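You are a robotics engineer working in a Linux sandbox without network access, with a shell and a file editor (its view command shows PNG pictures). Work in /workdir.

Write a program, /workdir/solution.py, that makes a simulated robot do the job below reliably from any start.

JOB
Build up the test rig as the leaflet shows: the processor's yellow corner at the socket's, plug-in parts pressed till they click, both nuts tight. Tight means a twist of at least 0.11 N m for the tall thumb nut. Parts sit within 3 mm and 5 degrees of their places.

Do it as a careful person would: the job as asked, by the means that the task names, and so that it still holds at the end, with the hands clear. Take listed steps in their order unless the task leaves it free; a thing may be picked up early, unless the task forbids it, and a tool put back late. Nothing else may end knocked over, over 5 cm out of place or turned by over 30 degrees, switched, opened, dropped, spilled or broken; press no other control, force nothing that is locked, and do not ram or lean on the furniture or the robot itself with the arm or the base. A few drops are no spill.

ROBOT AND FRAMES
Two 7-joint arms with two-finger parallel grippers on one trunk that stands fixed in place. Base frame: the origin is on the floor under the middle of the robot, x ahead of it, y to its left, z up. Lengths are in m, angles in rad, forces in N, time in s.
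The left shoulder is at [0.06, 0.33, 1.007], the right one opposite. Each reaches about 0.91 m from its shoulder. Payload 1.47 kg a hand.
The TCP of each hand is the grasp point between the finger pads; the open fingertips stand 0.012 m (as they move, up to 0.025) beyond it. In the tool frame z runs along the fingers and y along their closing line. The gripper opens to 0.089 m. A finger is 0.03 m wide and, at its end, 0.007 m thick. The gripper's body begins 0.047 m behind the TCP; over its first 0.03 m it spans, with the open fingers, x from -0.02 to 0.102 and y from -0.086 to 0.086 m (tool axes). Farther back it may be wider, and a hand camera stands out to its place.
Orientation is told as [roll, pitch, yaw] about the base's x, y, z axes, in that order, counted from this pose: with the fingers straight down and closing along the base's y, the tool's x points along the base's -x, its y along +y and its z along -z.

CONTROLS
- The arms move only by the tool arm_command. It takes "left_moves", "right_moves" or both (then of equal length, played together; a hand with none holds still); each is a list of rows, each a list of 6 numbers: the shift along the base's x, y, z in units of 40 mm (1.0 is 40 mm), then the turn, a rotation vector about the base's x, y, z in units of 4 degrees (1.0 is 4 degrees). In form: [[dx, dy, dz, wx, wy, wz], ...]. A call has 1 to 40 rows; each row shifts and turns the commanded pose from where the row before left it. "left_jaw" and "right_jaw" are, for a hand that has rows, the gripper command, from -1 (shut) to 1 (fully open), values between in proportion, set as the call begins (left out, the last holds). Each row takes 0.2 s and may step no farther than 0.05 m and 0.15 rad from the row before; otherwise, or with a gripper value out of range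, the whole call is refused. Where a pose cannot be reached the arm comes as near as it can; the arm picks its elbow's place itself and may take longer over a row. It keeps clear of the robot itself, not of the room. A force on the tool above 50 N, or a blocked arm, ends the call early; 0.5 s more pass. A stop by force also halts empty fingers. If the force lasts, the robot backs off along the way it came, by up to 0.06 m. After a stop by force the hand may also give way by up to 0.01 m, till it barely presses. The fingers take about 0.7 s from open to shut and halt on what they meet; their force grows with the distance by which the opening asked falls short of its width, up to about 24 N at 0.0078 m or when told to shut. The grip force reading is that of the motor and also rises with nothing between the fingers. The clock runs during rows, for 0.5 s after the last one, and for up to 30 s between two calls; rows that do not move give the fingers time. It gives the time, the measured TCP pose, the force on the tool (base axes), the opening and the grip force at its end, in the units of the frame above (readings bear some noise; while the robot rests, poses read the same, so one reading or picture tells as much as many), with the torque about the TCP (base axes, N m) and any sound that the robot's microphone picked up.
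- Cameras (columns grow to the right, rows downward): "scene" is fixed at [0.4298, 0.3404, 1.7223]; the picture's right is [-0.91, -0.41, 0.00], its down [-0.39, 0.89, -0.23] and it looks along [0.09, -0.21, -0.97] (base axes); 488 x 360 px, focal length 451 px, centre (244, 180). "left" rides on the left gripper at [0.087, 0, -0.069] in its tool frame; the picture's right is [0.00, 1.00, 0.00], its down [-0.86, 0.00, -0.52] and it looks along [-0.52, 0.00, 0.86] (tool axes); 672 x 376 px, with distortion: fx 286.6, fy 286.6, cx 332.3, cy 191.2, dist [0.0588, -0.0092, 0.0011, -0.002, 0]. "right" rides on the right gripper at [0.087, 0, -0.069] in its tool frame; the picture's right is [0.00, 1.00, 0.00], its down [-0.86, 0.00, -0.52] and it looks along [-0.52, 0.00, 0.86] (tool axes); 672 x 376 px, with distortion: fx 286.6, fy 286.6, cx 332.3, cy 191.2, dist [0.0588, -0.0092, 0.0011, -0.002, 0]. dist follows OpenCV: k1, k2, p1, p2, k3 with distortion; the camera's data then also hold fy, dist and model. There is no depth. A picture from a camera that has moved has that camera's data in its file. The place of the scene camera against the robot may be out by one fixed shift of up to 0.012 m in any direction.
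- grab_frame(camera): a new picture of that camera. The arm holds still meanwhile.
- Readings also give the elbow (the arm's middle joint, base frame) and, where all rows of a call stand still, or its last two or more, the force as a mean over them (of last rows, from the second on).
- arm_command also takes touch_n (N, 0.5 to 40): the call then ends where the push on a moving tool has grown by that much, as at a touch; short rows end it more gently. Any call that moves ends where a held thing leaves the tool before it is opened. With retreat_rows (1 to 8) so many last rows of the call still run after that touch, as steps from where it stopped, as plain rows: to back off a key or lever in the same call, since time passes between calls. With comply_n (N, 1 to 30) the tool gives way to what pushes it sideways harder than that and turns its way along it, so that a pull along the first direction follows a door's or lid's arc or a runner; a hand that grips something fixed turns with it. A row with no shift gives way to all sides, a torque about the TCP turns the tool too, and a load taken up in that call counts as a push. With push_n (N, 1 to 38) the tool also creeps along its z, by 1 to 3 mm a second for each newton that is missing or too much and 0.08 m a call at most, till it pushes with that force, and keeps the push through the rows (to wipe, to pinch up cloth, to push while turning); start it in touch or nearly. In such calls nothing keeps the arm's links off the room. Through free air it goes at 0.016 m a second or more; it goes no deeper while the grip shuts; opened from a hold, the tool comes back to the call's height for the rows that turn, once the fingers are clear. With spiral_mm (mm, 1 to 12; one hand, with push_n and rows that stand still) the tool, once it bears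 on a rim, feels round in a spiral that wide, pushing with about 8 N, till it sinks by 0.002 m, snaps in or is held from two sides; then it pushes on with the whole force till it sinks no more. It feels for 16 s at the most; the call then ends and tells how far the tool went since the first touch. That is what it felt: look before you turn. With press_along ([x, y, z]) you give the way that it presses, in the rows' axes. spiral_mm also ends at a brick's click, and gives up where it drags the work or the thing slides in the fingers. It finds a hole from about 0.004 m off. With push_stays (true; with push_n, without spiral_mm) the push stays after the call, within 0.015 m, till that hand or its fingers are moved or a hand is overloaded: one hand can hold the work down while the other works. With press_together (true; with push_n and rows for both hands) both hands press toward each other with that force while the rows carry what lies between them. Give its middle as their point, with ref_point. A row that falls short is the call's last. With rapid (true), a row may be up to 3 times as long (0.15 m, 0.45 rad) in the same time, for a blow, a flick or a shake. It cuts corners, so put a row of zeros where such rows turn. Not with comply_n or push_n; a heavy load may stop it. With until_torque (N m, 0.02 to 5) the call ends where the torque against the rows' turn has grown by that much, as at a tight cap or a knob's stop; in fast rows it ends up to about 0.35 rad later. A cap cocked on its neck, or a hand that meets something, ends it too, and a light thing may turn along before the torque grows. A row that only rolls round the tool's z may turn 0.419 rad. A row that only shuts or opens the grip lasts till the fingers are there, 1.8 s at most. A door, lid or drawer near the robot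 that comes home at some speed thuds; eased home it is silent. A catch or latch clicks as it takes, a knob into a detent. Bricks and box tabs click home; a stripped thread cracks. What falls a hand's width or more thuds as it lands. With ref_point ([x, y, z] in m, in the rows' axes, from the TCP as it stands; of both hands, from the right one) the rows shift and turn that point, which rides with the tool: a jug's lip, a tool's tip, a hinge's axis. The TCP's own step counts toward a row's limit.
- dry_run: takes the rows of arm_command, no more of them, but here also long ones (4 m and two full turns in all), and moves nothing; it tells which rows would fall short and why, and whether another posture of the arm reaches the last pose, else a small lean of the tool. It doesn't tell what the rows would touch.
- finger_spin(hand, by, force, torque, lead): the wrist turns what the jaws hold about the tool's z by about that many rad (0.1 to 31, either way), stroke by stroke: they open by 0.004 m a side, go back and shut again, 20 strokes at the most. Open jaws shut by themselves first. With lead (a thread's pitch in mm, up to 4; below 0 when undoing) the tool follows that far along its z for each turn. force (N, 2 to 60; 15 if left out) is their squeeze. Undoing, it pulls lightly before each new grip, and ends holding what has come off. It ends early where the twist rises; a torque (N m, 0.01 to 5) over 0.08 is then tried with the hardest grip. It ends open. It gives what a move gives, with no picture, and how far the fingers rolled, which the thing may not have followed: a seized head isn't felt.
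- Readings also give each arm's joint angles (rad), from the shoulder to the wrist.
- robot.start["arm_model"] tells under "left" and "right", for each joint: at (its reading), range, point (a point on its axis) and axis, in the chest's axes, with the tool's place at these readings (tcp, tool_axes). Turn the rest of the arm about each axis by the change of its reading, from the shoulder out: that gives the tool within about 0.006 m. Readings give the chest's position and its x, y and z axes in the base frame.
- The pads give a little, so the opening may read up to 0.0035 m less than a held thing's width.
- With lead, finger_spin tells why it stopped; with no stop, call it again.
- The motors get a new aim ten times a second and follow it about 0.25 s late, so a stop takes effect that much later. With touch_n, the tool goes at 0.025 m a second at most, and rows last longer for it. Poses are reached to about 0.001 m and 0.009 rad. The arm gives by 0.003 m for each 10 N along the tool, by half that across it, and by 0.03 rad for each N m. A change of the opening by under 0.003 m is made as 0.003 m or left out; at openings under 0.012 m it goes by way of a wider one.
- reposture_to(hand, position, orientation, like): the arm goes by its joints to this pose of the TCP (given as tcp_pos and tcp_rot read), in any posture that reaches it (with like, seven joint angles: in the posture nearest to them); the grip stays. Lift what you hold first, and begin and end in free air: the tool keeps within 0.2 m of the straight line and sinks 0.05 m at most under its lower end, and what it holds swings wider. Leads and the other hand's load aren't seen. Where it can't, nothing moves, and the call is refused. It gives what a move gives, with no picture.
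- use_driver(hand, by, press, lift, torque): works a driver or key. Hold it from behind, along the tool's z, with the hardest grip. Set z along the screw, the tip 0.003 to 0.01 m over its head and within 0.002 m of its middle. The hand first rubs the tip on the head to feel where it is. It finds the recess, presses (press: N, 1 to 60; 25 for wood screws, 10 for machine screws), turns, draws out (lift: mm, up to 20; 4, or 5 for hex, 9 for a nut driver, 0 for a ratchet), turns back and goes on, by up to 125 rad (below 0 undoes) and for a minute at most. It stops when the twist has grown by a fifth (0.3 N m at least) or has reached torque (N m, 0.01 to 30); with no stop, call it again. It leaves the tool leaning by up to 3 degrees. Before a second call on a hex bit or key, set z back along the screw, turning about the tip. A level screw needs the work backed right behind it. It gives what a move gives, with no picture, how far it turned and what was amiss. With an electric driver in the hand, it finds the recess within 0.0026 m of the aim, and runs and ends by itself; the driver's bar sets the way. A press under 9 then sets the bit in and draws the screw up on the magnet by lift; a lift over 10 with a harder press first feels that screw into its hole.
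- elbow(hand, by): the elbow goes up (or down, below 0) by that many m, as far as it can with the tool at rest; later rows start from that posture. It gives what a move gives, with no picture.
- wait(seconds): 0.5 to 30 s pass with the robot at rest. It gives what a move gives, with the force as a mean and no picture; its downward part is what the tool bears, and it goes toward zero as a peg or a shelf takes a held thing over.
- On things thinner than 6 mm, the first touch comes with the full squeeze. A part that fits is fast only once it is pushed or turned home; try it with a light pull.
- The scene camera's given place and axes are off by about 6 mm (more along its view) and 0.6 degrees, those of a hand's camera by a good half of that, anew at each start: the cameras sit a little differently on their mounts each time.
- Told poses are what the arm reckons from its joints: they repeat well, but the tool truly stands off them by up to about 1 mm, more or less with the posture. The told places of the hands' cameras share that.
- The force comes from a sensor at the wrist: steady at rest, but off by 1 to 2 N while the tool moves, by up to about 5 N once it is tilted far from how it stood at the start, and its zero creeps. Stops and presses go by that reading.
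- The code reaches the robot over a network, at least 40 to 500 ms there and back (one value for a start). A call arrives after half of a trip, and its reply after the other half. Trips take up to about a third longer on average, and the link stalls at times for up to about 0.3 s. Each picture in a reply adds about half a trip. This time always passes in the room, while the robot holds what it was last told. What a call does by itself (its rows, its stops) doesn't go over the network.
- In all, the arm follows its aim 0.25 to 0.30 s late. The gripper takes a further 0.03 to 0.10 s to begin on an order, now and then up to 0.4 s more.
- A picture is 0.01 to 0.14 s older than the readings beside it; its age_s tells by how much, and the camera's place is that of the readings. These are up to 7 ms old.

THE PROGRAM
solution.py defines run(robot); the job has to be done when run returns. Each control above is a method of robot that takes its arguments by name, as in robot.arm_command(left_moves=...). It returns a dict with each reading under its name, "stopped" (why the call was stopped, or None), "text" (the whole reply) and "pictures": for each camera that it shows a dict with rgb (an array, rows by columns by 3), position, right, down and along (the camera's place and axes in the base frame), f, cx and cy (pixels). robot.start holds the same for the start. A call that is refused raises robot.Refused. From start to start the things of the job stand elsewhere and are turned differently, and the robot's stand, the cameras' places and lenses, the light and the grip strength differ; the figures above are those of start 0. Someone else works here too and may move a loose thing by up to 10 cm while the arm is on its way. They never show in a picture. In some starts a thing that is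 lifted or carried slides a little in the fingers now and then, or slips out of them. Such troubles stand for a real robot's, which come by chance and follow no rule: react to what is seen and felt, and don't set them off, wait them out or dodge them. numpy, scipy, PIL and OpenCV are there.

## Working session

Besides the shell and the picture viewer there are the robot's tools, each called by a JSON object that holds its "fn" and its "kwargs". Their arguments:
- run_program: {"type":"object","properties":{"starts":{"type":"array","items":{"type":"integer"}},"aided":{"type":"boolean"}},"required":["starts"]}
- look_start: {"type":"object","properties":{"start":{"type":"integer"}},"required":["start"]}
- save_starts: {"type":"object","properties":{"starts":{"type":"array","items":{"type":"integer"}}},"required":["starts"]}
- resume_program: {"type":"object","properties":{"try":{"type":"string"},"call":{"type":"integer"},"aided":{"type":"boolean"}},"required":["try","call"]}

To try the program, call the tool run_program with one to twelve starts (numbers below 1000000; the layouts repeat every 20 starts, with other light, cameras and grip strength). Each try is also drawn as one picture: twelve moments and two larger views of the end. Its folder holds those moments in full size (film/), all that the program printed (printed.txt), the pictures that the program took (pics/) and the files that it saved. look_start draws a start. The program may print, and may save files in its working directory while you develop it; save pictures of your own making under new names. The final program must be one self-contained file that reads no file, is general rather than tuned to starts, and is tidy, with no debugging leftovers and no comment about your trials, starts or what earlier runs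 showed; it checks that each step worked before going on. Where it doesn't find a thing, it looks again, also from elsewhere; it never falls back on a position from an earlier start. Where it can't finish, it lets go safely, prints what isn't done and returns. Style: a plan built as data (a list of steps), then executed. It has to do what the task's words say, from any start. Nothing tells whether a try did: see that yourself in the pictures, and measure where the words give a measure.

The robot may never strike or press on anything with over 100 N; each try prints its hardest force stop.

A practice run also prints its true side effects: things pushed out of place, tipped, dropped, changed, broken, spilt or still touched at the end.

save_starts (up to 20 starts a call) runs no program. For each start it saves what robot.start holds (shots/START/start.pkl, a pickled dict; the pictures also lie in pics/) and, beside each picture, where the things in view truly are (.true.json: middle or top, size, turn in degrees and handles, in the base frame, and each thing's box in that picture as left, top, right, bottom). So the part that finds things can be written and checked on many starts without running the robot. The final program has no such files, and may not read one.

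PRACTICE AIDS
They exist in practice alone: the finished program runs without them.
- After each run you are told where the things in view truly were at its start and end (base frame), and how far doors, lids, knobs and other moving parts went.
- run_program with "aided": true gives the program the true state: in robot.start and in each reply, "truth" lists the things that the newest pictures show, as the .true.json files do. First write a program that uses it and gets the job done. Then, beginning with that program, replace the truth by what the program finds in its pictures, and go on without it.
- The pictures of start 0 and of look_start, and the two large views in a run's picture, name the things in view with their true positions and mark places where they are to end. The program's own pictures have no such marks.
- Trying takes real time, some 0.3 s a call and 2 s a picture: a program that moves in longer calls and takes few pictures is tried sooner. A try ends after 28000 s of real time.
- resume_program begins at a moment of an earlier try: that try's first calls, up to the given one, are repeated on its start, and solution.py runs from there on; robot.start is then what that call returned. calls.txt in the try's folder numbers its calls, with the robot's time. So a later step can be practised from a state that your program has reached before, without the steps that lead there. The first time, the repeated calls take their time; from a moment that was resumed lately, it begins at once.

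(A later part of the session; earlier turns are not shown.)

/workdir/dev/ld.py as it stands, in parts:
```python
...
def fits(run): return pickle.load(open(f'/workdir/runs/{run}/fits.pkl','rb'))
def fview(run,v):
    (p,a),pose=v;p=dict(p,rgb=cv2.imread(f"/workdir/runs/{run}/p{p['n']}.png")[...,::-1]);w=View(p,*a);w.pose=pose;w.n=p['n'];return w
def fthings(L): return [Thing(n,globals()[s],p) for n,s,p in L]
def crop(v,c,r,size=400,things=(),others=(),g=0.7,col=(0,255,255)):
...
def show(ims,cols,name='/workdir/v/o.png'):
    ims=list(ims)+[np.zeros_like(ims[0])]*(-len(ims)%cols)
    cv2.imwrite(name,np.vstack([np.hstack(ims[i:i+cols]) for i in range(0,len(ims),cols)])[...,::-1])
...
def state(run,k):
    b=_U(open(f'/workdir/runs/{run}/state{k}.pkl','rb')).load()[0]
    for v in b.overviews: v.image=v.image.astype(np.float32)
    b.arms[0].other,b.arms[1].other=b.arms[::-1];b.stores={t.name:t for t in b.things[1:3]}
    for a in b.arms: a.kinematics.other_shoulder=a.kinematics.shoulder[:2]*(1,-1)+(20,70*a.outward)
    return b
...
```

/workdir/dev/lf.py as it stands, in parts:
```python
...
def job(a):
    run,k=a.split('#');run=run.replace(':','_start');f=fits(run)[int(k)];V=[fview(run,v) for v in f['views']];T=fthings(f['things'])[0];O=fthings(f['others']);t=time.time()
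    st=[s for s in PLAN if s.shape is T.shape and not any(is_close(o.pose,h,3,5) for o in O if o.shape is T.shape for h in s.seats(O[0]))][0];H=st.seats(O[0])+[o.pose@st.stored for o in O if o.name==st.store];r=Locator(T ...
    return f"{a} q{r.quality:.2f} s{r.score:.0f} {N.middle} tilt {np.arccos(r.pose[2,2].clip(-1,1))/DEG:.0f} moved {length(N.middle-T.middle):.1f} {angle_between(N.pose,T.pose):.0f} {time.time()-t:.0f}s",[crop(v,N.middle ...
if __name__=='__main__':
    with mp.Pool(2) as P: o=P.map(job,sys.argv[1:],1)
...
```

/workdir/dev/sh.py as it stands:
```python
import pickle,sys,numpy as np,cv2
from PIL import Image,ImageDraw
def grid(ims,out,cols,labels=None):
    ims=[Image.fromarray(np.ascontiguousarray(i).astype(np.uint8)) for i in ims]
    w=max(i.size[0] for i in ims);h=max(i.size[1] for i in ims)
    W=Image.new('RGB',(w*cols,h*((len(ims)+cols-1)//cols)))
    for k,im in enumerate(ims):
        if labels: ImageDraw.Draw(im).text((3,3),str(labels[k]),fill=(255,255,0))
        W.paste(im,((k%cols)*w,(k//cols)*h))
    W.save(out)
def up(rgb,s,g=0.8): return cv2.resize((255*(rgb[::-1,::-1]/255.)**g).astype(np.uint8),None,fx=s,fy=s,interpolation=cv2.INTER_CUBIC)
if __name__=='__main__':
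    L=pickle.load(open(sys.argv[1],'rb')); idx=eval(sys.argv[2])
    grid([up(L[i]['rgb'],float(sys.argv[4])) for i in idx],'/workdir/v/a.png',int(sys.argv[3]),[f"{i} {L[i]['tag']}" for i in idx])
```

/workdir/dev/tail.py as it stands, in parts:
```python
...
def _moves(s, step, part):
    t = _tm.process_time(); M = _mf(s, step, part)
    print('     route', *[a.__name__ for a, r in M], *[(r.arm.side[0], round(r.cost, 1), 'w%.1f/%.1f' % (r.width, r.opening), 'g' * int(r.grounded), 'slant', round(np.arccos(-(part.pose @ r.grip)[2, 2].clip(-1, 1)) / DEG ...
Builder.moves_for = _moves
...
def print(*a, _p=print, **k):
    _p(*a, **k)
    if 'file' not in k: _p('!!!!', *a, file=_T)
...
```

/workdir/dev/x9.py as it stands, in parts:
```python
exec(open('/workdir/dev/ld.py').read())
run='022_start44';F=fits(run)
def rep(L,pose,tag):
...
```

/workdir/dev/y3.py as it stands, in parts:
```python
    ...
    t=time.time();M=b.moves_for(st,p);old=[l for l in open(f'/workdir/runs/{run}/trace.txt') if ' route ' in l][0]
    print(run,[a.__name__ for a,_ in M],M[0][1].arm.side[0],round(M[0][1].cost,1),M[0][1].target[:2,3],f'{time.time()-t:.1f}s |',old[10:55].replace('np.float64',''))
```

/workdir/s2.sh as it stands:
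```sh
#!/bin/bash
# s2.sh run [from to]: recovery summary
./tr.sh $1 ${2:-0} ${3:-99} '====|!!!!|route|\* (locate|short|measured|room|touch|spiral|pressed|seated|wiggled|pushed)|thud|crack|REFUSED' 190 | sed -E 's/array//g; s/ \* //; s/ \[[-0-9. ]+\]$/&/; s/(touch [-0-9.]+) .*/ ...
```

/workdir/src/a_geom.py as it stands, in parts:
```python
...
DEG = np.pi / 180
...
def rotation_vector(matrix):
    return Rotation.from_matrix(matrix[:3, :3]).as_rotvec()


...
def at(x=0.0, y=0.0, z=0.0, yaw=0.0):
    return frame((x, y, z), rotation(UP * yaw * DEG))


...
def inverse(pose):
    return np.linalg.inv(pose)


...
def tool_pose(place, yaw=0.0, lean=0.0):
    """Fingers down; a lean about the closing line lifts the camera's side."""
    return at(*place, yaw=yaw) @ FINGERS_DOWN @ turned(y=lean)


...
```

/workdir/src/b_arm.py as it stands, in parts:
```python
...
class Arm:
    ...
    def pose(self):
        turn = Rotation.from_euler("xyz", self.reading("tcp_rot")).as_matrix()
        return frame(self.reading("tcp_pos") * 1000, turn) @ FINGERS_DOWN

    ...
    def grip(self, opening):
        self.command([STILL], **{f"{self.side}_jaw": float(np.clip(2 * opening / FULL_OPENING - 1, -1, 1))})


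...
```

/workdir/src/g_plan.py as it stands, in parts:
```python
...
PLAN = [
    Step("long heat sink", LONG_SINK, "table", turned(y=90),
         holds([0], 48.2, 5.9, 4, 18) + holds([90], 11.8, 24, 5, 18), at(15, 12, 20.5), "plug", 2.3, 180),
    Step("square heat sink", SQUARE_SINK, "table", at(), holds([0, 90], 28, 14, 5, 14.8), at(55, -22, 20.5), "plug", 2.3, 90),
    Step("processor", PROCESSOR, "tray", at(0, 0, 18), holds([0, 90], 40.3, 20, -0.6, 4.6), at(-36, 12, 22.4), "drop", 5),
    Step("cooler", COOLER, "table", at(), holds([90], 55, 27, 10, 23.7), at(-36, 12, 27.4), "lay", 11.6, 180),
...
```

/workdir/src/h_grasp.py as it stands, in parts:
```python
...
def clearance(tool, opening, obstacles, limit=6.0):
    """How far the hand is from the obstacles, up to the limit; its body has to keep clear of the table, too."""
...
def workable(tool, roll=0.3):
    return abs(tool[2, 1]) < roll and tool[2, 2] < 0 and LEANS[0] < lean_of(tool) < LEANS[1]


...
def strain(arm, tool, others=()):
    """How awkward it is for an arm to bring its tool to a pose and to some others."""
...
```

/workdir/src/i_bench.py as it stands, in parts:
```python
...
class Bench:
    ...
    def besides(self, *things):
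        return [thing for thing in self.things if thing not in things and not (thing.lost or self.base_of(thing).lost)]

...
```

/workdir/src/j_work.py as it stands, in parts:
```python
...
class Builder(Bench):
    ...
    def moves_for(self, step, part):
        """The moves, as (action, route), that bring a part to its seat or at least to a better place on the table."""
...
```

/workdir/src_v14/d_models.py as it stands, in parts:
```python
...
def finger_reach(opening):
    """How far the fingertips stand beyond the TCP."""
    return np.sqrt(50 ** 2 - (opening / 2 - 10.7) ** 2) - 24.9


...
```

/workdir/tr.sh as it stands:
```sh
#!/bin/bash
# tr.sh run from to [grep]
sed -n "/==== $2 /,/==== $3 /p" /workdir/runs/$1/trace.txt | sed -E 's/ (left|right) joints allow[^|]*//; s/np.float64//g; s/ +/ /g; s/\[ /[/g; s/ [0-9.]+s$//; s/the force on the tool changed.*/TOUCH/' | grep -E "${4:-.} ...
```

{"fn": "run_program", "kwargs": {"starts": [24,25,26,27,28,29,30,31], "aided": true}}

```text
start 24: the program ran to its end; ended at 1471 s after 605 calls; force stops 0; side effects: none; picture: runs/026_start24/film.png
truly, at the start (base frame, m): test rig middle [0.597, 0.076, 0.76], turned -89.0 degrees; test processor middle [0.505, -0.103, 0.76], turned -87.0 degrees; processor cooler middle [0.653, -0.112, 0.752], turned 114.0 degrees; memory module middle [0.63, 0.301, 0.765], turned -179.0 degrees; memory module middle [0.672, 0.302, 0.765], turned -179.0 degrees; graphics card middle [0.764, 0.304, 0.783], turned -89.0 degrees; network card middle [0.711, 0.336, 0.778], turned -89.0 degrees; flash drive middle [0.718, 0.256, 0.788], turned -89.0 degrees; round beeper middle [0.529, 0.342, 0.758], turned -89.0 degrees; start module middle [0.531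, 0.262, 0.759], turned -89.0 degrees; code display middle [0.577, 0.343, 0.765], turned -89.0 degrees; clock module middle [0.579, 0.263, 0.765], turned -89.0 degrees; square heat sink middle [0.811, -0.179, 0.747], turned -59.0 degrees; long heat sink middle [0.784, 0.124, 0.746], turned -164.0 degrees; tall thumb nut middle [0.488, -0.155, 0.764], turned 93.0 degrees; tall thumb nut middle [0.528, -0.19, 0.764], turned 93.0 degrees
truly, at the end (base frame, m): test rig middle [0.597, 0.076, 0.76], turned -89.0 degrees; test processor middle [0.505, -0.103, 0.76], turned -87.0 degrees; processor cooler middle [0.653, -0.112, 0.752], turned 114.0 degrees; memory module middle [0.629, 0.302, 0.765], turned -179.0 degrees; memory module middle [0.671, 0.303, 0.765], turned -179.0 degrees; graphics card middle [0.739, 0.306, 0.773], turned -89.0 degrees; network card middle [0.71, 0.338, 0.778], turned -89.0 degrees; flash drive middle [0.664, 0.003, 0.801], turned -89.0 degrees; round beeper middle [0.528, 0.343, 0.758], turned -89.0 degrees; start module middle [0.53, 0.263, 0.759], turned -89.0 degrees; code display middle [0.499, 0.078, 0.778], turned -89.0 degrees; clock module middle [0.578, 0.264, 0.765], turned -89.0 degrees; square heat sink middle [0.811, -0.179, 0.747], turned -59.0 degrees; long heat sink middle [0.784, 0.124, 0.746], turned -164.0 degrees; tall thumb nut middle [0.488, -0.155, 0.764], turned 93.0 degrees; tall thumb nut middle [0.528, -0.19, 0.764], turned 93.0 degrees
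graphics card: DELIBERATE DROP
graphics card: the fingers did not close on it
graphics card: the fingers did not close on it
graphics card: the fingers did not close on it
graphics card: the fingers did not close on it
graphics card: the fingers did not close on it
graphics card: the fingers did not close on it
FAILED graphics card 14 attempts failed
network card: the fingers met something on the way to it
network card: the fingers met something on the way to it
network card: the fingers met something on the way to it
network card: the fingers met something on the way to it
network card: the fingers met something on the way to it
FAILED network card there is no way to move it
flash drive: DELIBERATE DROP
code display: DELIBERATE DROP
cpu 660

start 25: the program ran to its end; ended at 1809 s after 579 calls; force stops 0; side effects: none; picture: runs/026_start25/film.png
truly, at the start (base frame, m): test rig middle [0.546, -0.032, 0.76], turned -89.0 degrees; test processor middle [0.443, -0.204, 0.76], turned -93.0 degrees; processor cooler middle [0.535, -0.218, 0.752], turned -91.0 degrees; memory module middle [0.567, 0.181, 0.765], turned 176.0 degrees; memory module middle [0.609, 0.178, 0.765], turned 176.0 degrees; graphics card middle [0.701, 0.172, 0.783], turned -94.0 degrees; network card middle [0.651, 0.209, 0.778], turned -94.0 degrees; flash drive middle [0.65, 0.129, 0.788], turned -94.0 degrees; round beeper middle [0.47, 0.23, 0.758], turned -94.0 degrees; start module middle [0.464, 0.151, 0.759], turned -94.0 degrees; code display middle [0.517, 0.227, 0.765], turned -94.0 degrees; clock module middle [0.513, 0.148, 0.765], turned -94.0 degrees; square heat sink middle [0.702, -0.016, 0.747], turned -15.0 degrees; long heat sink middle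 [0.715, -0.196, 0.746], turned 51.0 degrees; tall thumb nut middle [0.421, -0.253, 0.764], turned 87.0 degrees; tall thumb nut middle [0.457, -0.291, 0.764], turned 87.0 degrees
truly, at the end (base frame, m): test rig middle [0.546, -0.032, 0.76], turned -89.0 degrees; test processor middle [0.443, -0.204, 0.76], turned -93.0 degrees; processor cooler middle [0.535, -0.218, 0.752], turned -91.0 degrees; memory module middle [0.538, 0.184, 0.751], turned -179.0 degrees; memory module middle [0.605, 0.179, 0.765], turned 176.0 degrees; graphics card middle [0.673, 0.175, 0.773], turned -94.0 degrees; network card middle [0.647, 0.21, 0.778], turned -94.0 degrees; flash drive middle [0.613, -0.104, 0.801], turned -88.0 degrees; start module middle [0.461, 0.151, 0.759], turned -94.0 degrees; clock module middle [0.449, -0.069, 0.778], turned -89.0 degrees; square heat sink middle [0.702, -0.016, 0.747], turned -15.0 degrees; long heat sink middle [0.715, -0.196, 0.746], turned 51.0 degrees; tall thumb nut middle [0.421, -0.253, 0.764], turned 87.0 degrees; tall thumb nut middle [0.457, -0.291, 0.764], turned 87.0 degrees; cooler fan middle [0.646, -0.24, 0.746], turned -79.0 degrees; processor holder middle [0.441, -0.242, 0.749], turned -93.0 degrees
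second memory module: DELIBERATE DROP
second memory module: it offers no grip
second memory module: it offers no grip
second memory module: it offers no grip
second memory module: it offers no grip
second memory module: it offers no grip
second memory module: it offers no grip
second memory module: it offers no grip
second memory module: it offers no grip
second memory module: it offers no grip
second memory module: it offers no grip
second memory module: it offers no grip
second memory module: it offers no grip
second memory module: it offers no grip
FAILED second memory module 14 attempts failed
clock module: DELIBERATE DROP
graphics card: DELIBERATE DROP
graphics card: the fingers met something on the way to it
graphics card: the fingers did not close on it
graphics card: the fingers did not close on it
graphics card: the fingers did not close on it
graphics card: the fingers met something on the way to it
FAILED graphics card it cannot be found
flash drive: DELIBERATE DROP
flash drive: it did not click home
cpu 801

start 26: the program ran to its end; ended at 1031 s after 382 calls; force stops 0; side effects: none; picture: runs/026_start26/film.png
truly, at the start (base frame, m): test rig middle [0.6, -0.083, 0.76], turned -89.0 degrees; test processor middle [0.42, -0.196, 0.76], turned -88.0 degrees; processor cooler middle [0.52, -0.292, 0.752], turned -98.0 degrees; memory module middle [0.581, 0.143, 0.765], turned 179.0 degrees; memory module middle [0.623, 0.142, 0.765], turned 179.0 degrees; graphics card middle [0.715, 0.14, 0.783], turned -91.0 degrees; network card middle [0.664, 0.174, 0.778], turned -91.0 degrees; flash drive middle [0.667, 0.094, 0.788], turned -91.0 degrees; round beeper middle [0.482, 0.188, 0.758], turned -91.0 degrees; start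 module middle [0.48, 0.108, 0.759], turned -91.0 degrees; code display middle [0.53, 0.187, 0.765], turned -91.0 degrees; clock module middle [0.528, 0.107, 0.765], turned -91.0 degrees; square heat sink middle [0.729, -0.315, 0.747], turned -70.0 degrees; long heat sink middle [0.732, -0.259, 0.746], turned 153.0 degrees; tall thumb nut middle [0.402, -0.248, 0.764], turned 92.0 degrees; tall thumb nut middle [0.441, -0.282, 0.764], turned 92.0 degrees
truly, at the end (base frame, m): test rig middle [0.6, -0.083, 0.76], turned -89.0 degrees; processor cooler middle [0.565, -0.071, 0.779], turned 91.0 degrees; memory module middle [0.581, 0.143, 0.765], turned 179.0 degrees; memory module middle [0.623, 0.142, 0.765], turned 179.0 degrees; graphics card middle [0.715, 0.14, 0.783], turned -91.0 degrees; network card middle [0.664, 0.174, 0.778], turned -91.0 degrees; flash drive middle [0.667, 0.094, 0.788], turned -91.0 degrees; clock module middle [0.528, 0.107, 0.765], turned -91.0 degrees; square heat sink middle [0.729, -0.315, 0.747], turned -70.0 degrees; long heat sink middle [0.615, -0.07, 0.769], turned -89.0 degrees; tall thumb nut middle [0.564, -0.029, 0.787], turned -111.0 degrees; tall thumb nut middle [0.441, -0.282, 0.764], turned 92.0 degrees; cooler fan middle [0.565, -0.071, 0.794], turned 1.0 degrees; processor holder middle [0.421, -0.234, 0.749], turned -88.0 degrees
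long heat sink: DELIBERATE DROP
processor: DELIBERATE DROP
cooler: the cooler is not where it was
cooler: DELIBERATE DROP
cooler: the hand met something
first thumb nut: DELIBERATE DROP
fan: DELIBERATE DROP
cpu 299

start 27: the program ran to its end; ended at 869 s after 365 calls; force stops 0; side effects: none; picture: runs/026_start27/film.png
truly, at the start (base frame, m): test rig middle [0.587, 0.063, 0.76], turned -90.0 degrees; test processor middle [0.458, -0.098, 0.76], turned -82.0 degrees; processor cooler middle [0.584, -0.136, 0.752], turned -84.0 degrees; memory module middle [0.633, 0.282, 0.765], turned -174.0 degrees; memory module middle [0.675, 0.286, 0.765], turned -174.0 degrees; graphics card middle [0.767, 0.296, 0.783], turned -84.0 degrees; network card middle [0.711, 0.324, 0.778], turned -84.0 degrees; flash drive middle [0.724, 0.244, 0.788], turned -84.0 degrees; round beeper middle [0.529, 0.314, 0.758], turned -84.0 degrees; start module middle [0.537, 0.235, 0.759], turned -84.0 degrees; code display middle [0.576, 0.319, 0.765], turned -84.0 degrees; clock module middle [0.585, 0.24, 0.765], turned -84.0 degrees; square heat sink middle [0.789, -0.042, 0.747], turned 94.0 degrees; long heat sink middle [0.733, -0.155, 0.746], turned 5.0 degrees; tall thumb nut middle [0.445, -0.152, 0.764], turned 98.0 degrees; tall thumb nut middle [0.487, -0.182, 0.764], turned 97.0 degrees
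truly, at the end (base frame, m): test rig middle [0.587, 0.063, 0.76], turned -90.0 degrees; test processor middle [0.458, -0.098, 0.76], turned -82.0 degrees; processor cooler middle [0.584, -0.136, 0.752], turned -84.0 degrees; memory module middle [0.632, 0.281, 0.765], turned -174.0 degrees; memory module middle [0.558, 0.0, 0.778], turned -90.0 degrees; graphics card middle [0.765, 0.296, 0.783], turned -84.0 degrees; network card middle [0.642, 0.113, 0.791], turned -89.0 degrees; flash drive middle [0.722, 0.244, 0.788], turned -84.0 degrees; round beeper middle [0.491, 0.134, 0.771], turned -93.0 degrees; start module middle [0.501, 0.202, 0.751], turned -127.0 degrees; code display middle [0.575, 0.319, 0.765], turned -84.0 degrees; clock module middle [0.584, 0.239, 0.765], turned -84.0 degrees; square heat sink middle [0.642, 0.041, 0.767], turned 90.0 degrees; long heat sink middle [0.733, -0.155, 0.746], turned 5.0 degrees; tall thumb nut middle [0.445, -0.152, 0.764], turned 98.0 degrees; tall thumb nut middle [0.487, -0.182, 0.764], turned 97.0 degrees
square heat sink: DELIBERATE DROP
first memory module: DELIBERATE DROP
first memory module: it offers no grip
network card: DELIBERATE DROP
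start module: DELIBERATE DROP
FAILED start module it cannot be found
beeper: DELIBERATE DROP
cpu 291

start 28: the program ran to its end; ended at 698 s after 316 calls; force stops 0; side effects: none; picture: runs/026_start28/film.png
truly, at the start (base frame, m): test rig middle [0.42, -0.032, 0.76], turned -89.0 degrees; test processor middle [0.329, -0.199, 0.76], turned -100.0 degrees; processor cooler middle [0.451, -0.222, 0.752], turned -18.0 degrees; memory module middle [0.408, 0.191, 0.765], turned 177.0 degrees; memory module middle [0.45, 0.189, 0.765], turned 177.0 degrees; graphics card middle [0.542, 0.185, 0.783], turned -93.0 degrees; network card middle [0.492, 0.221, 0.778], turned -93.0 degrees; flash drive middle [0.492, 0.14, 0.788], turned -93.0 degrees; clock module middle [0.354, 0.157, 0.765], turned -93.0 degrees; square heat sink middle [0.575, -0.203, 0.747], turned -124.0 degrees; long heat sink middle [0.583, -0.019, 0.746], turned 95.0 degrees; tall thumb nut middle [0.3, -0.246, 0.764], turned 80.0 degrees; tall thumb nut middle [0.331, -0.288, 0.764], turned 80.0 degrees; cooler fan middle [0.575, -0.271, 0.746], turned 70.0 degrees; card holder middle [0.428, 0.19, 0.748], turned -93.0 degrees; front panel middle [0.712, 0.385, 0.803], turned -90.0 degrees
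truly, at the end (base frame, m): test rig middle [0.42, -0.032, 0.76], turned -89.0 degrees; test processor middle [0.329, -0.199, 0.76], turned -100.0 degrees; processor cooler middle [0.451, -0.222, 0.752], turned -18.0 degrees; graphics card middle [0.514, -0.018, 0.796], turned -89.0 degrees; network card middle [0.474, 0.018, 0.791], turned -89.0 degrees; flash drive middle [0.487, -0.104, 0.801], turned -89.0 degrees; code display middle [0.322, -0.031, 0.778], turned -89.0 degrees; square heat sink middle [0.575, -0.203, 0.747], turned -124.0 degrees; long heat sink middle [0.583, -0.019, 0.746], turned 95.0 degrees; tall thumb nut middle [0.3, -0.246, 0.764], turned 80.0 degrees; tall thumb nut middle [0.331, -0.288, 0.764], turned 80.0 degrees; cooler fan middle [0.575, -0.271, 0.746], turned 70.0 degrees; processor holder middle [0.321, -0.237, 0.749], turned -100.0 degrees; drive comb middle [0.55, 0.625, 0.748], turned -90.0 degrees; server lid middle [0.6, 0.385, 0.754], turned 0.0 degrees; card holder middle [0.429, 0.19, 0.748], turned -93.0 degrees
graphics card: DELIBERATE DROP
network card: DELIBERATE DROP
flash drive: DELIBERATE DROP
code display: DELIBERATE DROP
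cpu 199

start 29: the program ran to its end; ended at 773 s after 340 calls; force stops 0; side effects: none; picture: runs/026_start29/film.png
truly, at the start (base frame, m): test rig middle [0.417, 0.07, 0.76], turned -91.0 degrees; test processor middle [0.283, -0.087, 0.76], turned -90.0 degrees; processor cooler middle [0.392, -0.155, 0.752], turned -93.0 degrees; memory module middle [0.43, 0.286, 0.765], turned -177.0 degrees; memory module middle [0.472, 0.288, 0.765], turned -177.0 degrees; graphics card middle [0.564, 0.293, 0.783], turned -87.0 degrees; network card middle [0.51, 0.324, 0.778], turned -87.0 degrees; flash drive middle [0.519, 0.244, 0.788], turned -87.0 degrees; round beeper middle [0.328, 0.324, 0.758], turned -87.0 degrees; start module middle [0.332, 0.244, 0.759], turned -87.0 degrees; code display middle [0.375, 0.326, 0.765], turned -87.0 degrees; clock module middle [0.38, 0.246, 0.765], turned -87.0 degrees; square heat sink middle [0.258, 0.045, 0.747], turned 30.0 degrees; long heat sink middle [0.365, -0.071, 0.746], turned 16.0 degrees; tall thumb nut middle [0.263, -0.138, 0.764], turned 90.0 degrees; tall thumb nut middle [0.301, -0.174, 0.764], turned 90.0 degrees
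truly, at the end (base frame, m): test rig middle [0.417, 0.07, 0.76], turned -91.0 degrees; test processor middle [0.283, -0.087, 0.76], turned -90.0 degrees; processor cooler middle [0.392, -0.155, 0.752], turned -93.0 degrees; memory module middle [0.386, -0.014, 0.778], turned -90.0 degrees; memory module middle [0.47, 0.289, 0.765], turned -178.0 degrees; graphics card middle [0.512, 0.081, 0.796], turned -91.0 degrees; network card middle [0.509, 0.324, 0.778], turned -88.0 degrees; flash drive middle [0.482, -0.004, 0.801], turned -91.0 degrees; round beeper middle [0.326, 0.325, 0.758], turned -88.0 degrees; start module middle [0.33, 0.245, 0.759], turned -87.0 degrees; code display middle [0.374, 0.328, 0.765], turned -88.0 degrees; clock module middle [0.319, 0.036, 0.778], turned -90.0 degrees; square heat sink middle [0.258, 0.045, 0.747], turned 30.0 degrees; long heat sink middle [0.365, -0.071, 0.746], turned 16.0 degrees; tall thumb nut middle [0.263, -0.138, 0.764], turned 90.0 degrees; tall thumb nut middle [0.301, -0.174, 0.764], turned 90.0 degrees
second memory module: DELIBERATE DROP
clock module: DELIBERATE DROP
graphics card: DELIBERATE DROP
flash drive: DELIBERATE DROP
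cpu 208

start 30: the program ran to its end; ended at 851 s after 358 calls; force stops 0; side effects: none; picture: runs/026_start30/film.png
truly, at the start (base frame, m): test rig middle [0.549, -0.035, 0.76], turned -89.0 degrees; test processor middle [0.372, -0.196, 0.76], turned -86.0 degrees; processor cooler middle [0.481, -0.234, 0.752], turned 97.0 degrees; memory module middle [0.495, 0.177, 0.765], turned -180.0 degrees; memory module middle [0.537, 0.177, 0.765], turned -180.0 degrees; graphics card middle [0.629, 0.177, 0.783], turned -90.0 degrees; network card middle [0.577, 0.211, 0.778], turned -90.0 degrees; flash drive middle [0.582, 0.13, 0.788], turned -90.0 degrees; round beeper middle [0.395, 0.22, 0.758], turned -90.0 degrees; start module middle [0.395, 0.14, 0.759], turned -90.0 degrees; code display middle [0.443, 0.22, 0.765], turned -90.0 degrees; clock module middle [0.443, 0.14, 0.765], turned -90.0 degrees; square heat sink middle [0.563, -0.221, 0.747], turned -16.0 degrees; long heat sink middle [0.732, -0.26, 0.746], turned -79.0 degrees; tall thumb nut middle [0.356, -0.248, 0.764], turned 94.0 degrees; tall thumb nut middle [0.397, -0.282, 0.764], turned 94.0 degrees
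truly, at the end (base frame, m): test rig middle [0.549, -0.035, 0.76], turned -89.0 degrees; processor cooler middle [0.513, -0.024, 0.779], turned 91.0 degrees; memory module middle [0.495, 0.177, 0.765], turned -180.0 degrees; memory module middle [0.537, 0.177, 0.765], turned -180.0 degrees; graphics card middle [0.629, 0.177, 0.783], turned -90.0 degrees; network card middle [0.577, 0.211, 0.778], turned -90.0 degrees; flash drive middle [0.582, 0.13, 0.788], turned -90.0 degrees; square heat sink middle [0.563, -0.223, 0.747], turned -19.0 degrees; long heat sink middle [0.563, -0.023, 0.769], turned 91.0 degrees; tall thumb nut middle [0.512, 0.018, 0.787], turned 45.0 degrees; tall thumb nut middle [0.397, -0.282, 0.764], turned 94.0 degrees; cooler fan middle [0.513, -0.024, 0.794], turned 91.0 degrees; processor holder middle [0.375, -0.234, 0.749], turned -86.0 degrees; server lid middle [0.65, 0.385, 0.754], turned 0.0 degrees; card holder middle [0.515, 0.177, 0.748], turned -90.0 degrees
long heat sink: DELIBERATE DROP
processor: DELIBERATE DROP
cooler: DELIBERATE DROP
first thumb nut: DELIBERATE DROP
fan: DELIBERATE DROP
fan: it slipped out of the fingers
cpu 239

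start 31: the program ran to its end; ended at 1107 s after 449 calls; force stops 0; side effects: rig beeper on the floor; picture: runs/026_start31/film.png
truly, at the start (base frame, m): test rig middle [0.381, -0.03, 0.76], turned -93.0 degrees; test processor middle [0.275, -0.207, 0.76], turned -90.0 degrees; processor cooler middle [0.36, -0.214, 0.752], turned -89.0 degrees; memory module middle [0.36, 0.183, 0.765], turned -178.0 degrees; memory module middle [0.402, 0.184, 0.765], turned -178.0 degrees; graphics card middle [0.494, 0.188, 0.783], turned -88.0 degrees; network card middle [0.441, 0.219, 0.778], turned -88.0 degrees; flash drive middle [0.448, 0.139, 0.788], turned -88.0 degrees; round beeper middle [0.258, 0.222, 0.758], turned -88.0 degrees; start module middle [0.261, 0.142, 0.759], turned -88.0 degrees; code display middle [0.306, 0.224, 0.765], turned -88.0 degrees; clock module middle [0.309, 0.144, 0.765], turned -88.0 degrees; square heat sink middle [0.538, -0.195, 0.747], turned 85.0 degrees; long heat sink middle [0.419, -0.288, 0.746], turned 95.0 degrees; tall thumb nut middle [0.255, -0.258, 0.764], turned 90.0 degrees; tall thumb nut middle [0.293, -0.294, 0.764], turned 90.0 degrees
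truly, at the end (base frame, m): test rig middle [0.38, -0.03, 0.76], turned -93.0 degrees; test processor middle [0.275, -0.207, 0.76], turned -90.0 degrees; memory module middle [0.359, 0.183, 0.765], turned -178.0 degrees; memory module middle [0.347, -0.091, 0.778], turned -93.0 degrees; graphics card middle [0.493, 0.188, 0.783], turned -88.0 degrees; network card middle [0.438, 0.016, 0.791], turned -93.0 degrees; flash drive middle [0.447, 0.139, 0.788], turned -88.0 degrees; start module middle [0.287, 0.013, 0.771], turned 86.0 degrees; code display middle [0.305, 0.223, 0.765], turned -88.0 degrees; clock module middle [0.308, 0.144, 0.765], turned -88.0 degrees; square heat sink middle [0.434, -0.056, 0.767], turned 87.0 degrees; long heat sink middle [0.419, -0.288, 0.746], turned 95.0 degrees; tall thumb nut middle [0.255, -0.258, 0.764], turned 90.0 degrees; tall thumb nut middle [0.293, -0.294, 0.764], turned 90.0 degrees; cooler fan middle [0.476, -0.222, 0.746], turned -79.0 degrees; steel thumb nut middle [0.485, 0.54, 0.747], turned 90.0 degrees
square heat sink: DELIBERATE DROP
first memory module: DELIBERATE DROP
first memory module: it offers no grip
first memory module: the fingers did not close on it
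network card: DELIBERATE DROP
start module: DELIBERATE DROP
start module: it offers no grip
beeper: DELIBERATE DROP
FAILED beeper it cannot be found
cpu 426
```

```bash
cd /workdir; ./s2.sh 026_start24 13 14 | sed 's/np.float64//g' | cut -c1-200 | head -50; ./s2.sh 026_start25 8 9 | cut -c1-200 | head -24; ./s2.sh 026_start27 11 12 | cut -c1-200
```

```text
==== 13 graphics card (call 38)
 route take install ('l', (0.8), 'w12.6/26.6', '', 'slant', 0, 0, ([-6., -1., 60.]), ([0., 0., -1.])) | short -0.62
!!!! graphics card: DELIBERATE DROP
locate#30 q0.69 s340022 [738.79 303.24 772.2 ] tilt 39
 route push_aside ('l', (22.8), 'w0.0/0.0', 'g', 'slant', 0, 0, ([-24., -32., 86.]), ([-0.6, -0. , -0.8])) | pushed 15.56
locate#33 q0.67 s951713 [739.59 303.24 773.27] tilt 38
 route take set_down ('l', (23.6), 'w3.3/13.3', 'g', 'slant', 24, 50, ([12., -14., 79.]), ([-0.6, -0.4, -0.7])) | short -1.21
!!!! graphics card: the fingers did not close on it
locate#40 q0.65 s906602 [738.57 303.92 772.85] tilt 39
 route push_aside ('l', (22.5), 'w0.0/0.0', 'g', 'slant', 0, 0, ([-24., -32., 86.]), ([-0.6, -0. , -0.8])) | pushed 14.07
locate#43 q0.70 s429715 [741.59 303.84 773.55] tilt 42
 route push_aside ('l', (17.4), 'w0.0/0.0', 'g', 'slant', 0, 0, ([-22., -32., 87.]), ([-0.7, -0. , -0.7])) | pushed 15.63
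locate#46 q0.71 s419310 [742.34 304.18 773.6 ] tilt 42
 route push_aside ('l', (17.4), 'w0.0/0.0', 'g', 'slant', 0, 0, ([-22., -32., 86.]), ([-0.7, 0. , -0.7])) | pushed 13.6
locate#49 q0.69 s342841 [742.87 304.25 773.34] tilt 42
 route push_aside ('l', (17.4), 'w0.0/0.0', 'g', 'slant', 0, 0, ([-22., -32., 87.]), ([-0.7, 0. , -0.7])) | pushed 16.53
locate#52 q0.72 s325404 [743.75 304.4 772.82] tilt 42
 route push_aside ('l', (17.4), 'w0.0/0.0', 'g', 'slant', 0, 0, ([-21., -33., 87.]), ([-0.7, -0. , -0.7])) | pushed 15.01
locate#55 q0.71 s304945 [744.35 304.86 772.95] tilt 42
 route take set_down ('l', (18.0), 'w3.0/13.0', '', 'slant', 24, 50, ([15., -19., 79.]), ([-0.6, -0.4, -0.7])) | short 0.64
!!!! graphics card: the fingers did not close on it
locate#62 q0.73 s383693 [744.01 305.19 773.24] tilt 43
 route take set_down ('l', (18.0), 'w3.1/13.1', '', 'slant', 24, 50, ([15., -19., 79.]), ([-0.6, -0.4, -0.7])) | short -0.45
!!!! graphics card: the fingers did not close on it
locate#69 q0.75 s333440 [743.39 305.64 772.83] tilt 43
 route take set_down ('l', (19.3), 'w3.1/13.1', '', 'slant', 24, 50, ([14., -20., 78.]), ([-0.6, -0.4, -0.7])) | short 0.4
!!!! graphics card: the fingers did not close on it
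locate#76 q0.75 s348591 [742.51 305.06 772.97] tilt 43
 route take set_down ('l', (24.0), 'w3.1/8.1', '', 'slant', 24, 50, ([15., -19., 79.]), ([-0.6, -0.4, -0.7])) | short 0.63
!!!! graphics card: the fingers did not close on it
locate#83 q0.76 s339173 [741.68 305.13 772.71] tilt 43
 route take set_down ('l', (25.8), 'w3.1/13.1', '', 'slant', 24, 50, ([15., -19., 79.]), ([-0.6, -0.4, -0.7])) | short 0.18
!!!! graphics card: the fingers did not close on it
locate#90 q0.75 s328616 [741.25 305.24 772.89] tilt 43
 route push_aside ('l', (17.5), 'w0.0/0.0', 'g', 'slant', 0, 0, ([-21., -32., 87.]), ([-0.7, -0. , -0.7])) | pushed 16.17
!!!! FAILED graphics card 14 attempts failed
==== 14 network card (call 329)

==== 8 second memory module (call 38)
 route take install ('l', (1.0), 'w5.7/19.7', '', 'slant', 0, 0, ([0., 1., 38.]), ([0., 0., -1.])) | short 0.08
!!!! second memory module: DELIBERATE DROP
locate#30 q0.93 s4268161 [541.53 183.52 751.21] tilt 89
!!!! second memory module: it offers no grip
locate#31 q0.93 s3894077 [541.74 183.87 751.12] tilt 90
!!!! second memory module: it offers no grip
locate#32 q0.93 s3850133 [541.73 183.9 751.42] tilt 90
!!!! second memory module: it offers no grip
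locate#33 q0.93 s3835551 [541.8 183.77 751.42] tilt 90
!!!! second memory module: it offers no grip
locate#34 q0.93 s3971330 [541.7 183.68 751.24] tilt 89
!!!! second memory module: it offers no grip
locate#35 q0.93 s3929025 [541.68 183.64 751.4 ] tilt 89
!!!! second memory module: it offers no grip
locate#36 q0.93 s3883954 [541.71 183.73 751.35] tilt 89
!!!! second memory module: it offers no grip
locate#37 q0.94 s3876454 [541.72 183.79 751.41] tilt 90
!!!! second memory module: it offers no grip
locate#38 q0.93 s3806929 [541.66 183.76 751.13] tilt 89
!!!! second memory module: it offers no grip
locate#39 q0.93 s3894654 [541.75 183.84 750.99] tilt 90
!!!! second memory module: it offers no grip

==== 11 start module (call 206)
 route take install ('l', (1.6), 'w13.9/27.9', '', 'slant', 0, 0, ([0., 0., 35.]), ([0., 0., -1.])) | short 0.11 | heard: thud
!!!! start module: DELIBERATE DROP
locate#86 q0.00 s-0 [519.63 179.3 861.58] tilt 0
locate#87 q0.01 s-3 [450.74 261.1 867.97] tilt 173
locate#88 q0.00 s-0 [486.48 40.26 742.26] tilt 23
locate#89 q0.00 s-0 [667.32 262.79 861.58] tilt 0
locate#90 q0.00 s-0 [667.32 62.79 861.58] tilt 0
locate#91 q0.00 s-0 [457.32 442.79 861.58] tilt 0
locate#92 q0.00 s-0 [490.9 99.72 771.91] tilt 0
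locate#93 q0.01 s19 [490.72 100.87 778.28] tilt 7
locate#94 q0.00 s6 [685.14 -24.38 743.18] tilt 127
!!!! FAILED start module it cannot be found
==== 12 beeper (call 293)
```

```bash
cd /workdir; cat > dev/y2.py <<'E'
exec(open('/workdir/dev/ld.py').read())
out=[]
for run,k,r,c in (('026_start24',30,95,None),('026_start25',30,95,None),('026_start27',86,45,(501,202,751))):
    f=fits(run)[k];V=[fview(run,v) for v in f['views']];T=fthings(f['things'])[0];O=fthings(f['others'])
    for v in V[:4]: out.append(crop(v,c or T.middle,r,380,[] if c else [T],O))
    out+=[np.zeros_like(out[0])]*(4-len(V))
show(out,4)
E
python dev/y2.py
```

```text
(no output)
```

View /workdir/v/o.png

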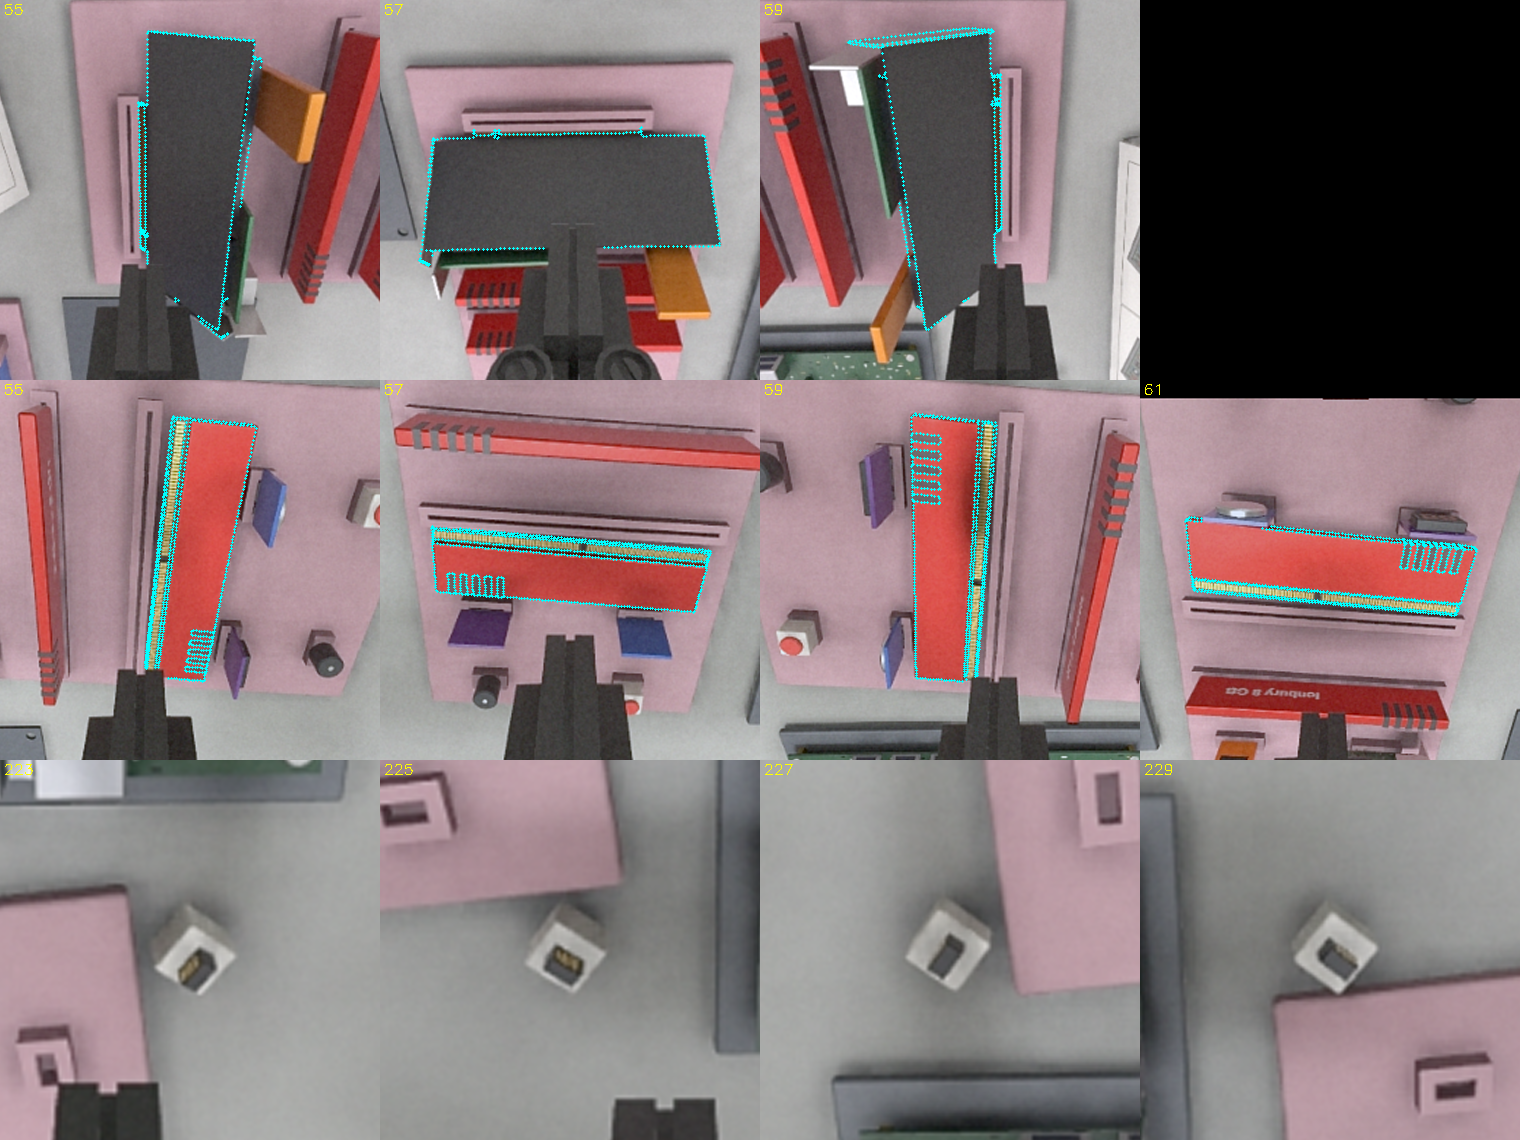

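```bash
cd /workdir; cat > dev/y4.py <<'E'
exec(open('/workdir/dev/ld.py').read())
import time
def note(*a): pass
def rel(run,k):
    f=fits(run)[k];T=fthings(f['things'])[0];H=[o for o in fthings(f['others']) if o.name=='holder'][0];return inverse(H.pose)@T.pose
def desc(part,M): return [(a.__name__,r.arm.side[0],round(float(r.cost),1),'w%.1f/%.1f'%(r.width,r.opening),round(np.arccos(-(part.pose@r.grip)[2,2].clip(-1,1))/DEG),r.grip[:3,3].round(),r.grip[:3,2].round(1)) for a,r in M]
def trial(run,k,P):
    b=state(run,k);st=PLAN[k];p=b.parts[st.name];p.pose=b.stores['holder'].pose@P;p.on=None;p.stray=True
    t=time.time()
    try: print(run,k,desc(p,b.moves_for(st,p)),f'{time.time()-t:.0f}s')
    except Exception as e: print(run,k,repr(e))
    return b,p
if __name__=='__main__':
    for a in sys.argv[2:]:
        src,k=a.split('#');P=rel(src.replace(':','_start'),int(k));print(a,P[:3,3],rotation_vector(P)/DEG)
        for run in ('022_start44','022_start45','022_start38'): trial(run,int(sys.argv[1]),P)
E
grep -E 'locate' runs/026_start25/trace.txt | sed -n '16,24p'; python dev/y4.py 13 '026:24#30' '026:24#55'; python dev/y4.py 8 '026:25#30'
```

```text
     * locate#74 q0.68 s639697 [676.47 173.63 773.07] tilt 43 14.7s
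     * locate#81 q0.64 s264069 [674.9  174.04 773.21] tilt 43 24.6s
     * locate#88 q0.60 s201372 [674.42 174.72 773.42] tilt 43 13.0s
     * locate#95 q0.63 s241547 [673.48 174.37 773.28] tilt 43 14.1s
     * locate#102 q0.64 s244930 [673.57 174.17 773.33] tilt 42 13.7s
     * locate#105 q0.00 s2602 [671.69 174.56 752.22] tilt 67 10.2s
     * locate#106 q0.00 s-14 [636.19 -36.42 771.25] tilt 73 7.4s
     * locate#107 q0.00 s-0 [640.22 -18.62 795.23] tilt 0 3.9s
     * locate#108 q0.00 s-9 [703.19 172.03 789.1 ] tilt 45 7.6s
026:24#30 [114.7    6.26   8.29] [  0.21 -37.78  -0.09]
022_start44 13 [('take', 'l', 16.0, 'w8.8/18.8', 24, array([  7., -17.,  77.]), array([-0.6, -0.4, -0.7])), ('set_down', 'l', 16.0, 'w8.8/18.8', 24, array([  7., -17.,  77.]), array([-0.6, -0.4, -0.7]))] 3s
022_start45 13 Trouble('it offers no grip')
022_start38 13 Trouble('it offers no grip')
026:24#55 [121.74   7.77  10.5 ] [ -0.07 -41.33   0.34]
022_start44 13 [('push_aside', 'l', 17.3, 'w0.0/0.0', 0, array([-22., -32.,  87.]), array([-0.7,  0. , -0.8]))] 4s
022_start45 13 Trouble('it offers no grip')
022_start38 13 [('push_aside', 'l', 13.6, 'w0.0/0.0', 0, array([-23., -35.,  86.]), array([-0.7,  0. , -0.8]))] 4s
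026:25#30 [-28.04   0.25  11.68] [ -1.08 -89.17  -1.27]
022_start44 8 [('take', 'l', 16.5, 'w26.8/31.8', 0, array([ 26., -68.,  21.]), array([-1.,  0., -0.])), ('hand_over', 'l', 16.5, 'w26.8/31.8', 0, array([ 26., -68.,  21.]), array([-1.,  0., -0.])), ('install', 'r', 1.1, 'w5.7/15.7', 89, array([-0., -1., 42.]), array([ 0.,  0., -1.]))] 3s
022_start45 8 [('take', 'l', 18.6, 'w26.8/31.8', 0, array([ 26., -72.,  21.]), array([-1.,  0., -0.])), ('hand_over', 'l', 18.6, 'w26.8/31.8', 0, array([ 26., -72.,  21.]), array([-1.,  0., -0.])), ('install', 'r', 1.2, 'w5.7/15.7', 89, array([-0., -1., 42.]), array([ 0.,  0., -1.]))] 3s
022_start38 8 Trouble('it offers no grip')
```

```bash
cd /workdir; cat > dev/y5.py <<'E'
exec(open('/workdir/dev/y4.py').read().split("if __name__")[0])
P=rel('026_start24',30)
for run in ('022_start44','022_start45','022_start38'):
    b=state(run,13);st=PLAN[13];p=b.parts[st.name];p.pose=b.stores['holder'].pose@P;p.on=None;p.stray=True
    O=[*b.besides(p),b.easel]
    print(run)
    for (w,x,floor) in ((12.6,-5.5,50),(1.6,0,60.5)):
      for flip in (0,180):
        for lean in (0,20,-20):
            row=[]
            for y in (-60,-30,-26,-23,-20,-16,0,40):
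                tool=p.pose@at(x,y,0,90)@tool_pose((0,0,floor),flip,lean)@at(z=-finger_reach(w))
                row.append('%5.1f'%min(clearance(tool,w,O),clearance(tool,w+5,O)))
            print(w,flip,lean,*row,[round(float(strain(a,tool)),1) for a in b.arms],workable(tool,0.75))
E
python dev/y5.py
```

```text
022_start44
12.6 0 0  -3.4  -2.8   0.4   3.0   0.0  -2.4  -2.4  -4.5 [0.1, inf] True
12.6 0 20  -6.4  -1.7   1.2  -0.8  -2.2  -2.4  -2.3  -4.7 [inf, inf] True
12.6 0 -20  -3.2  -6.5  -6.5  -6.8  -7.1  -4.9  -2.4  -3.9 [0.0, inf] True
12.6 180 0  -3.4  -2.8   0.4   3.0   0.0  -2.4  -2.4  -4.5 [0.1, inf] True
12.6 180 20  -2.5  -6.5  -6.5  -6.8  -7.1  -4.9  -2.4  -3.6 [inf, inf] True
12.6 180 -20  -6.4  -1.7   1.2  -0.8  -2.2  -2.4  -2.3  -4.7 [0.0, inf] True
1.6 0 0  -3.3  -2.5   0.4   3.1   0.1  -2.4  -2.4  -2.1 [0.1, inf] True
1.6 0 20  -3.4  -1.4   1.7  -1.1  -2.4  -2.4  -2.4  -2.4 [inf, inf] True
1.6 0 -20  -2.5  -3.4  -2.5  -2.5  -2.5  -1.9  -2.4  -2.1 [0.0, inf] True
1.6 180 0  -3.3  -2.5   0.4   3.1   0.1  -2.4  -2.4  -2.1 [0.1, inf] True
1.6 180 20  -2.5  -3.4  -2.5  -2.5  -2.5  -1.9  -2.4  -2.1 [inf, inf] True
1.6 180 -20  -3.4  -1.4   1.7  -1.1  -2.4  -2.4  -2.4  -2.4 [0.0, inf] True
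022_start45
12.6 0 0  -3.4  -2.8   0.4   3.0   0.0  -2.4  -2.4  -4.5 [0.1, inf] True
12.6 0 20  -6.4  -1.7   1.2  -0.8  -2.2  -2.4  -2.3  -4.7 [inf, inf] True
12.6 0 -20  -4.3  -6.5  -6.5  -6.8  -7.1  -4.9  -2.4  -3.9 [0.1, inf] True
12.6 180 0  -3.4  -2.8   0.4   3.0   0.0  -2.4  -2.4  -4.5 [0.1, inf] True
12.6 180 20  -2.5  -6.5  -6.5  -6.8  -7.1  -4.9  -2.4  -3.6 [inf, 0.6] True
12.6 180 -20  -6.4  -1.7   1.2  -0.8  -2.2  -2.4  -2.3  -4.7 [0.1, inf] True
1.6 0 0  -3.3  -2.5   0.4   3.1   0.1  -2.4  -2.4  -2.1 [0.1, 1.5] True
1.6 0 20  -3.4  -1.4   1.7  -1.1  -2.4  -2.4  -2.4  -2.4 [inf, inf] True
1.6 0 -20  -2.5  -3.4  -2.5  -2.5  -2.5  -1.9  -2.4  -2.1 [0.1, inf] True
1.6 180 0  -3.3  -2.5   0.4   3.1   0.1  -2.4  -2.4  -2.1 [0.1, 1.5] True
1.6 180 20  -2.5  -3.4  -2.5  -2.5  -2.5  -1.9  -2.4  -2.1 [inf, 0.6] True
1.6 180 -20  -3.4  -1.4   1.7  -1.1  -2.4  -2.4  -2.4  -2.4 [0.1, inf] True
022_start38
12.6 0 0  -3.4  -2.8   0.4   3.0   0.0  -2.4  -2.4  -4.5 [0.1, inf] True
12.6 0 20  -6.4  -1.7   1.2  -0.8  -2.2  -2.4  -2.3  -4.7 [0.3, inf] True
12.6 0 -20  -5.9  -8.3  -8.0  -8.1  -8.3  -7.7  -2.4  -3.9 [0.1, inf] True
12.6 180 0  -3.4  -2.8   0.4   3.0   0.0  -2.4  -2.4  -4.5 [0.1, inf] True
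12.6 180 20  -2.5  -6.5  -6.5  -6.8  -7.1  -4.9  -2.4  -3.6 [0.3, 0.9] True
12.6 180 -20  -6.4  -1.7   1.2  -0.8  -2.2  -2.4  -2.3  -4.7 [0.1, inf] True
1.6 0 0  -3.3  -2.5   0.4   3.1   0.1  -2.4  -2.4  -2.1 [0.2, inf] True
1.6 0 20  -3.4  -1.4   1.7  -1.1  -2.4  -2.4  -2.4  -2.4 [0.4, inf] True
1.6 0 -20  -3.1  -3.4  -2.5  -2.5  -2.5  -1.9  -2.4  -2.1 [0.1, inf] True
1.6 180 0  -3.3  -2.5   0.4   3.1   0.1  -2.4  -2.4  -2.1 [0.2, inf] True
1.6 180 20  -2.5  -3.4  -2.5  -2.5  -2.5  -1.9  -2.4  -2.1 [0.3, 0.9] True
1.6 180 -20  -3.4  -1.4   1.7  -1.1  -2.4  -2.4  -2.4  -2.4 [0.1, inf] True
```

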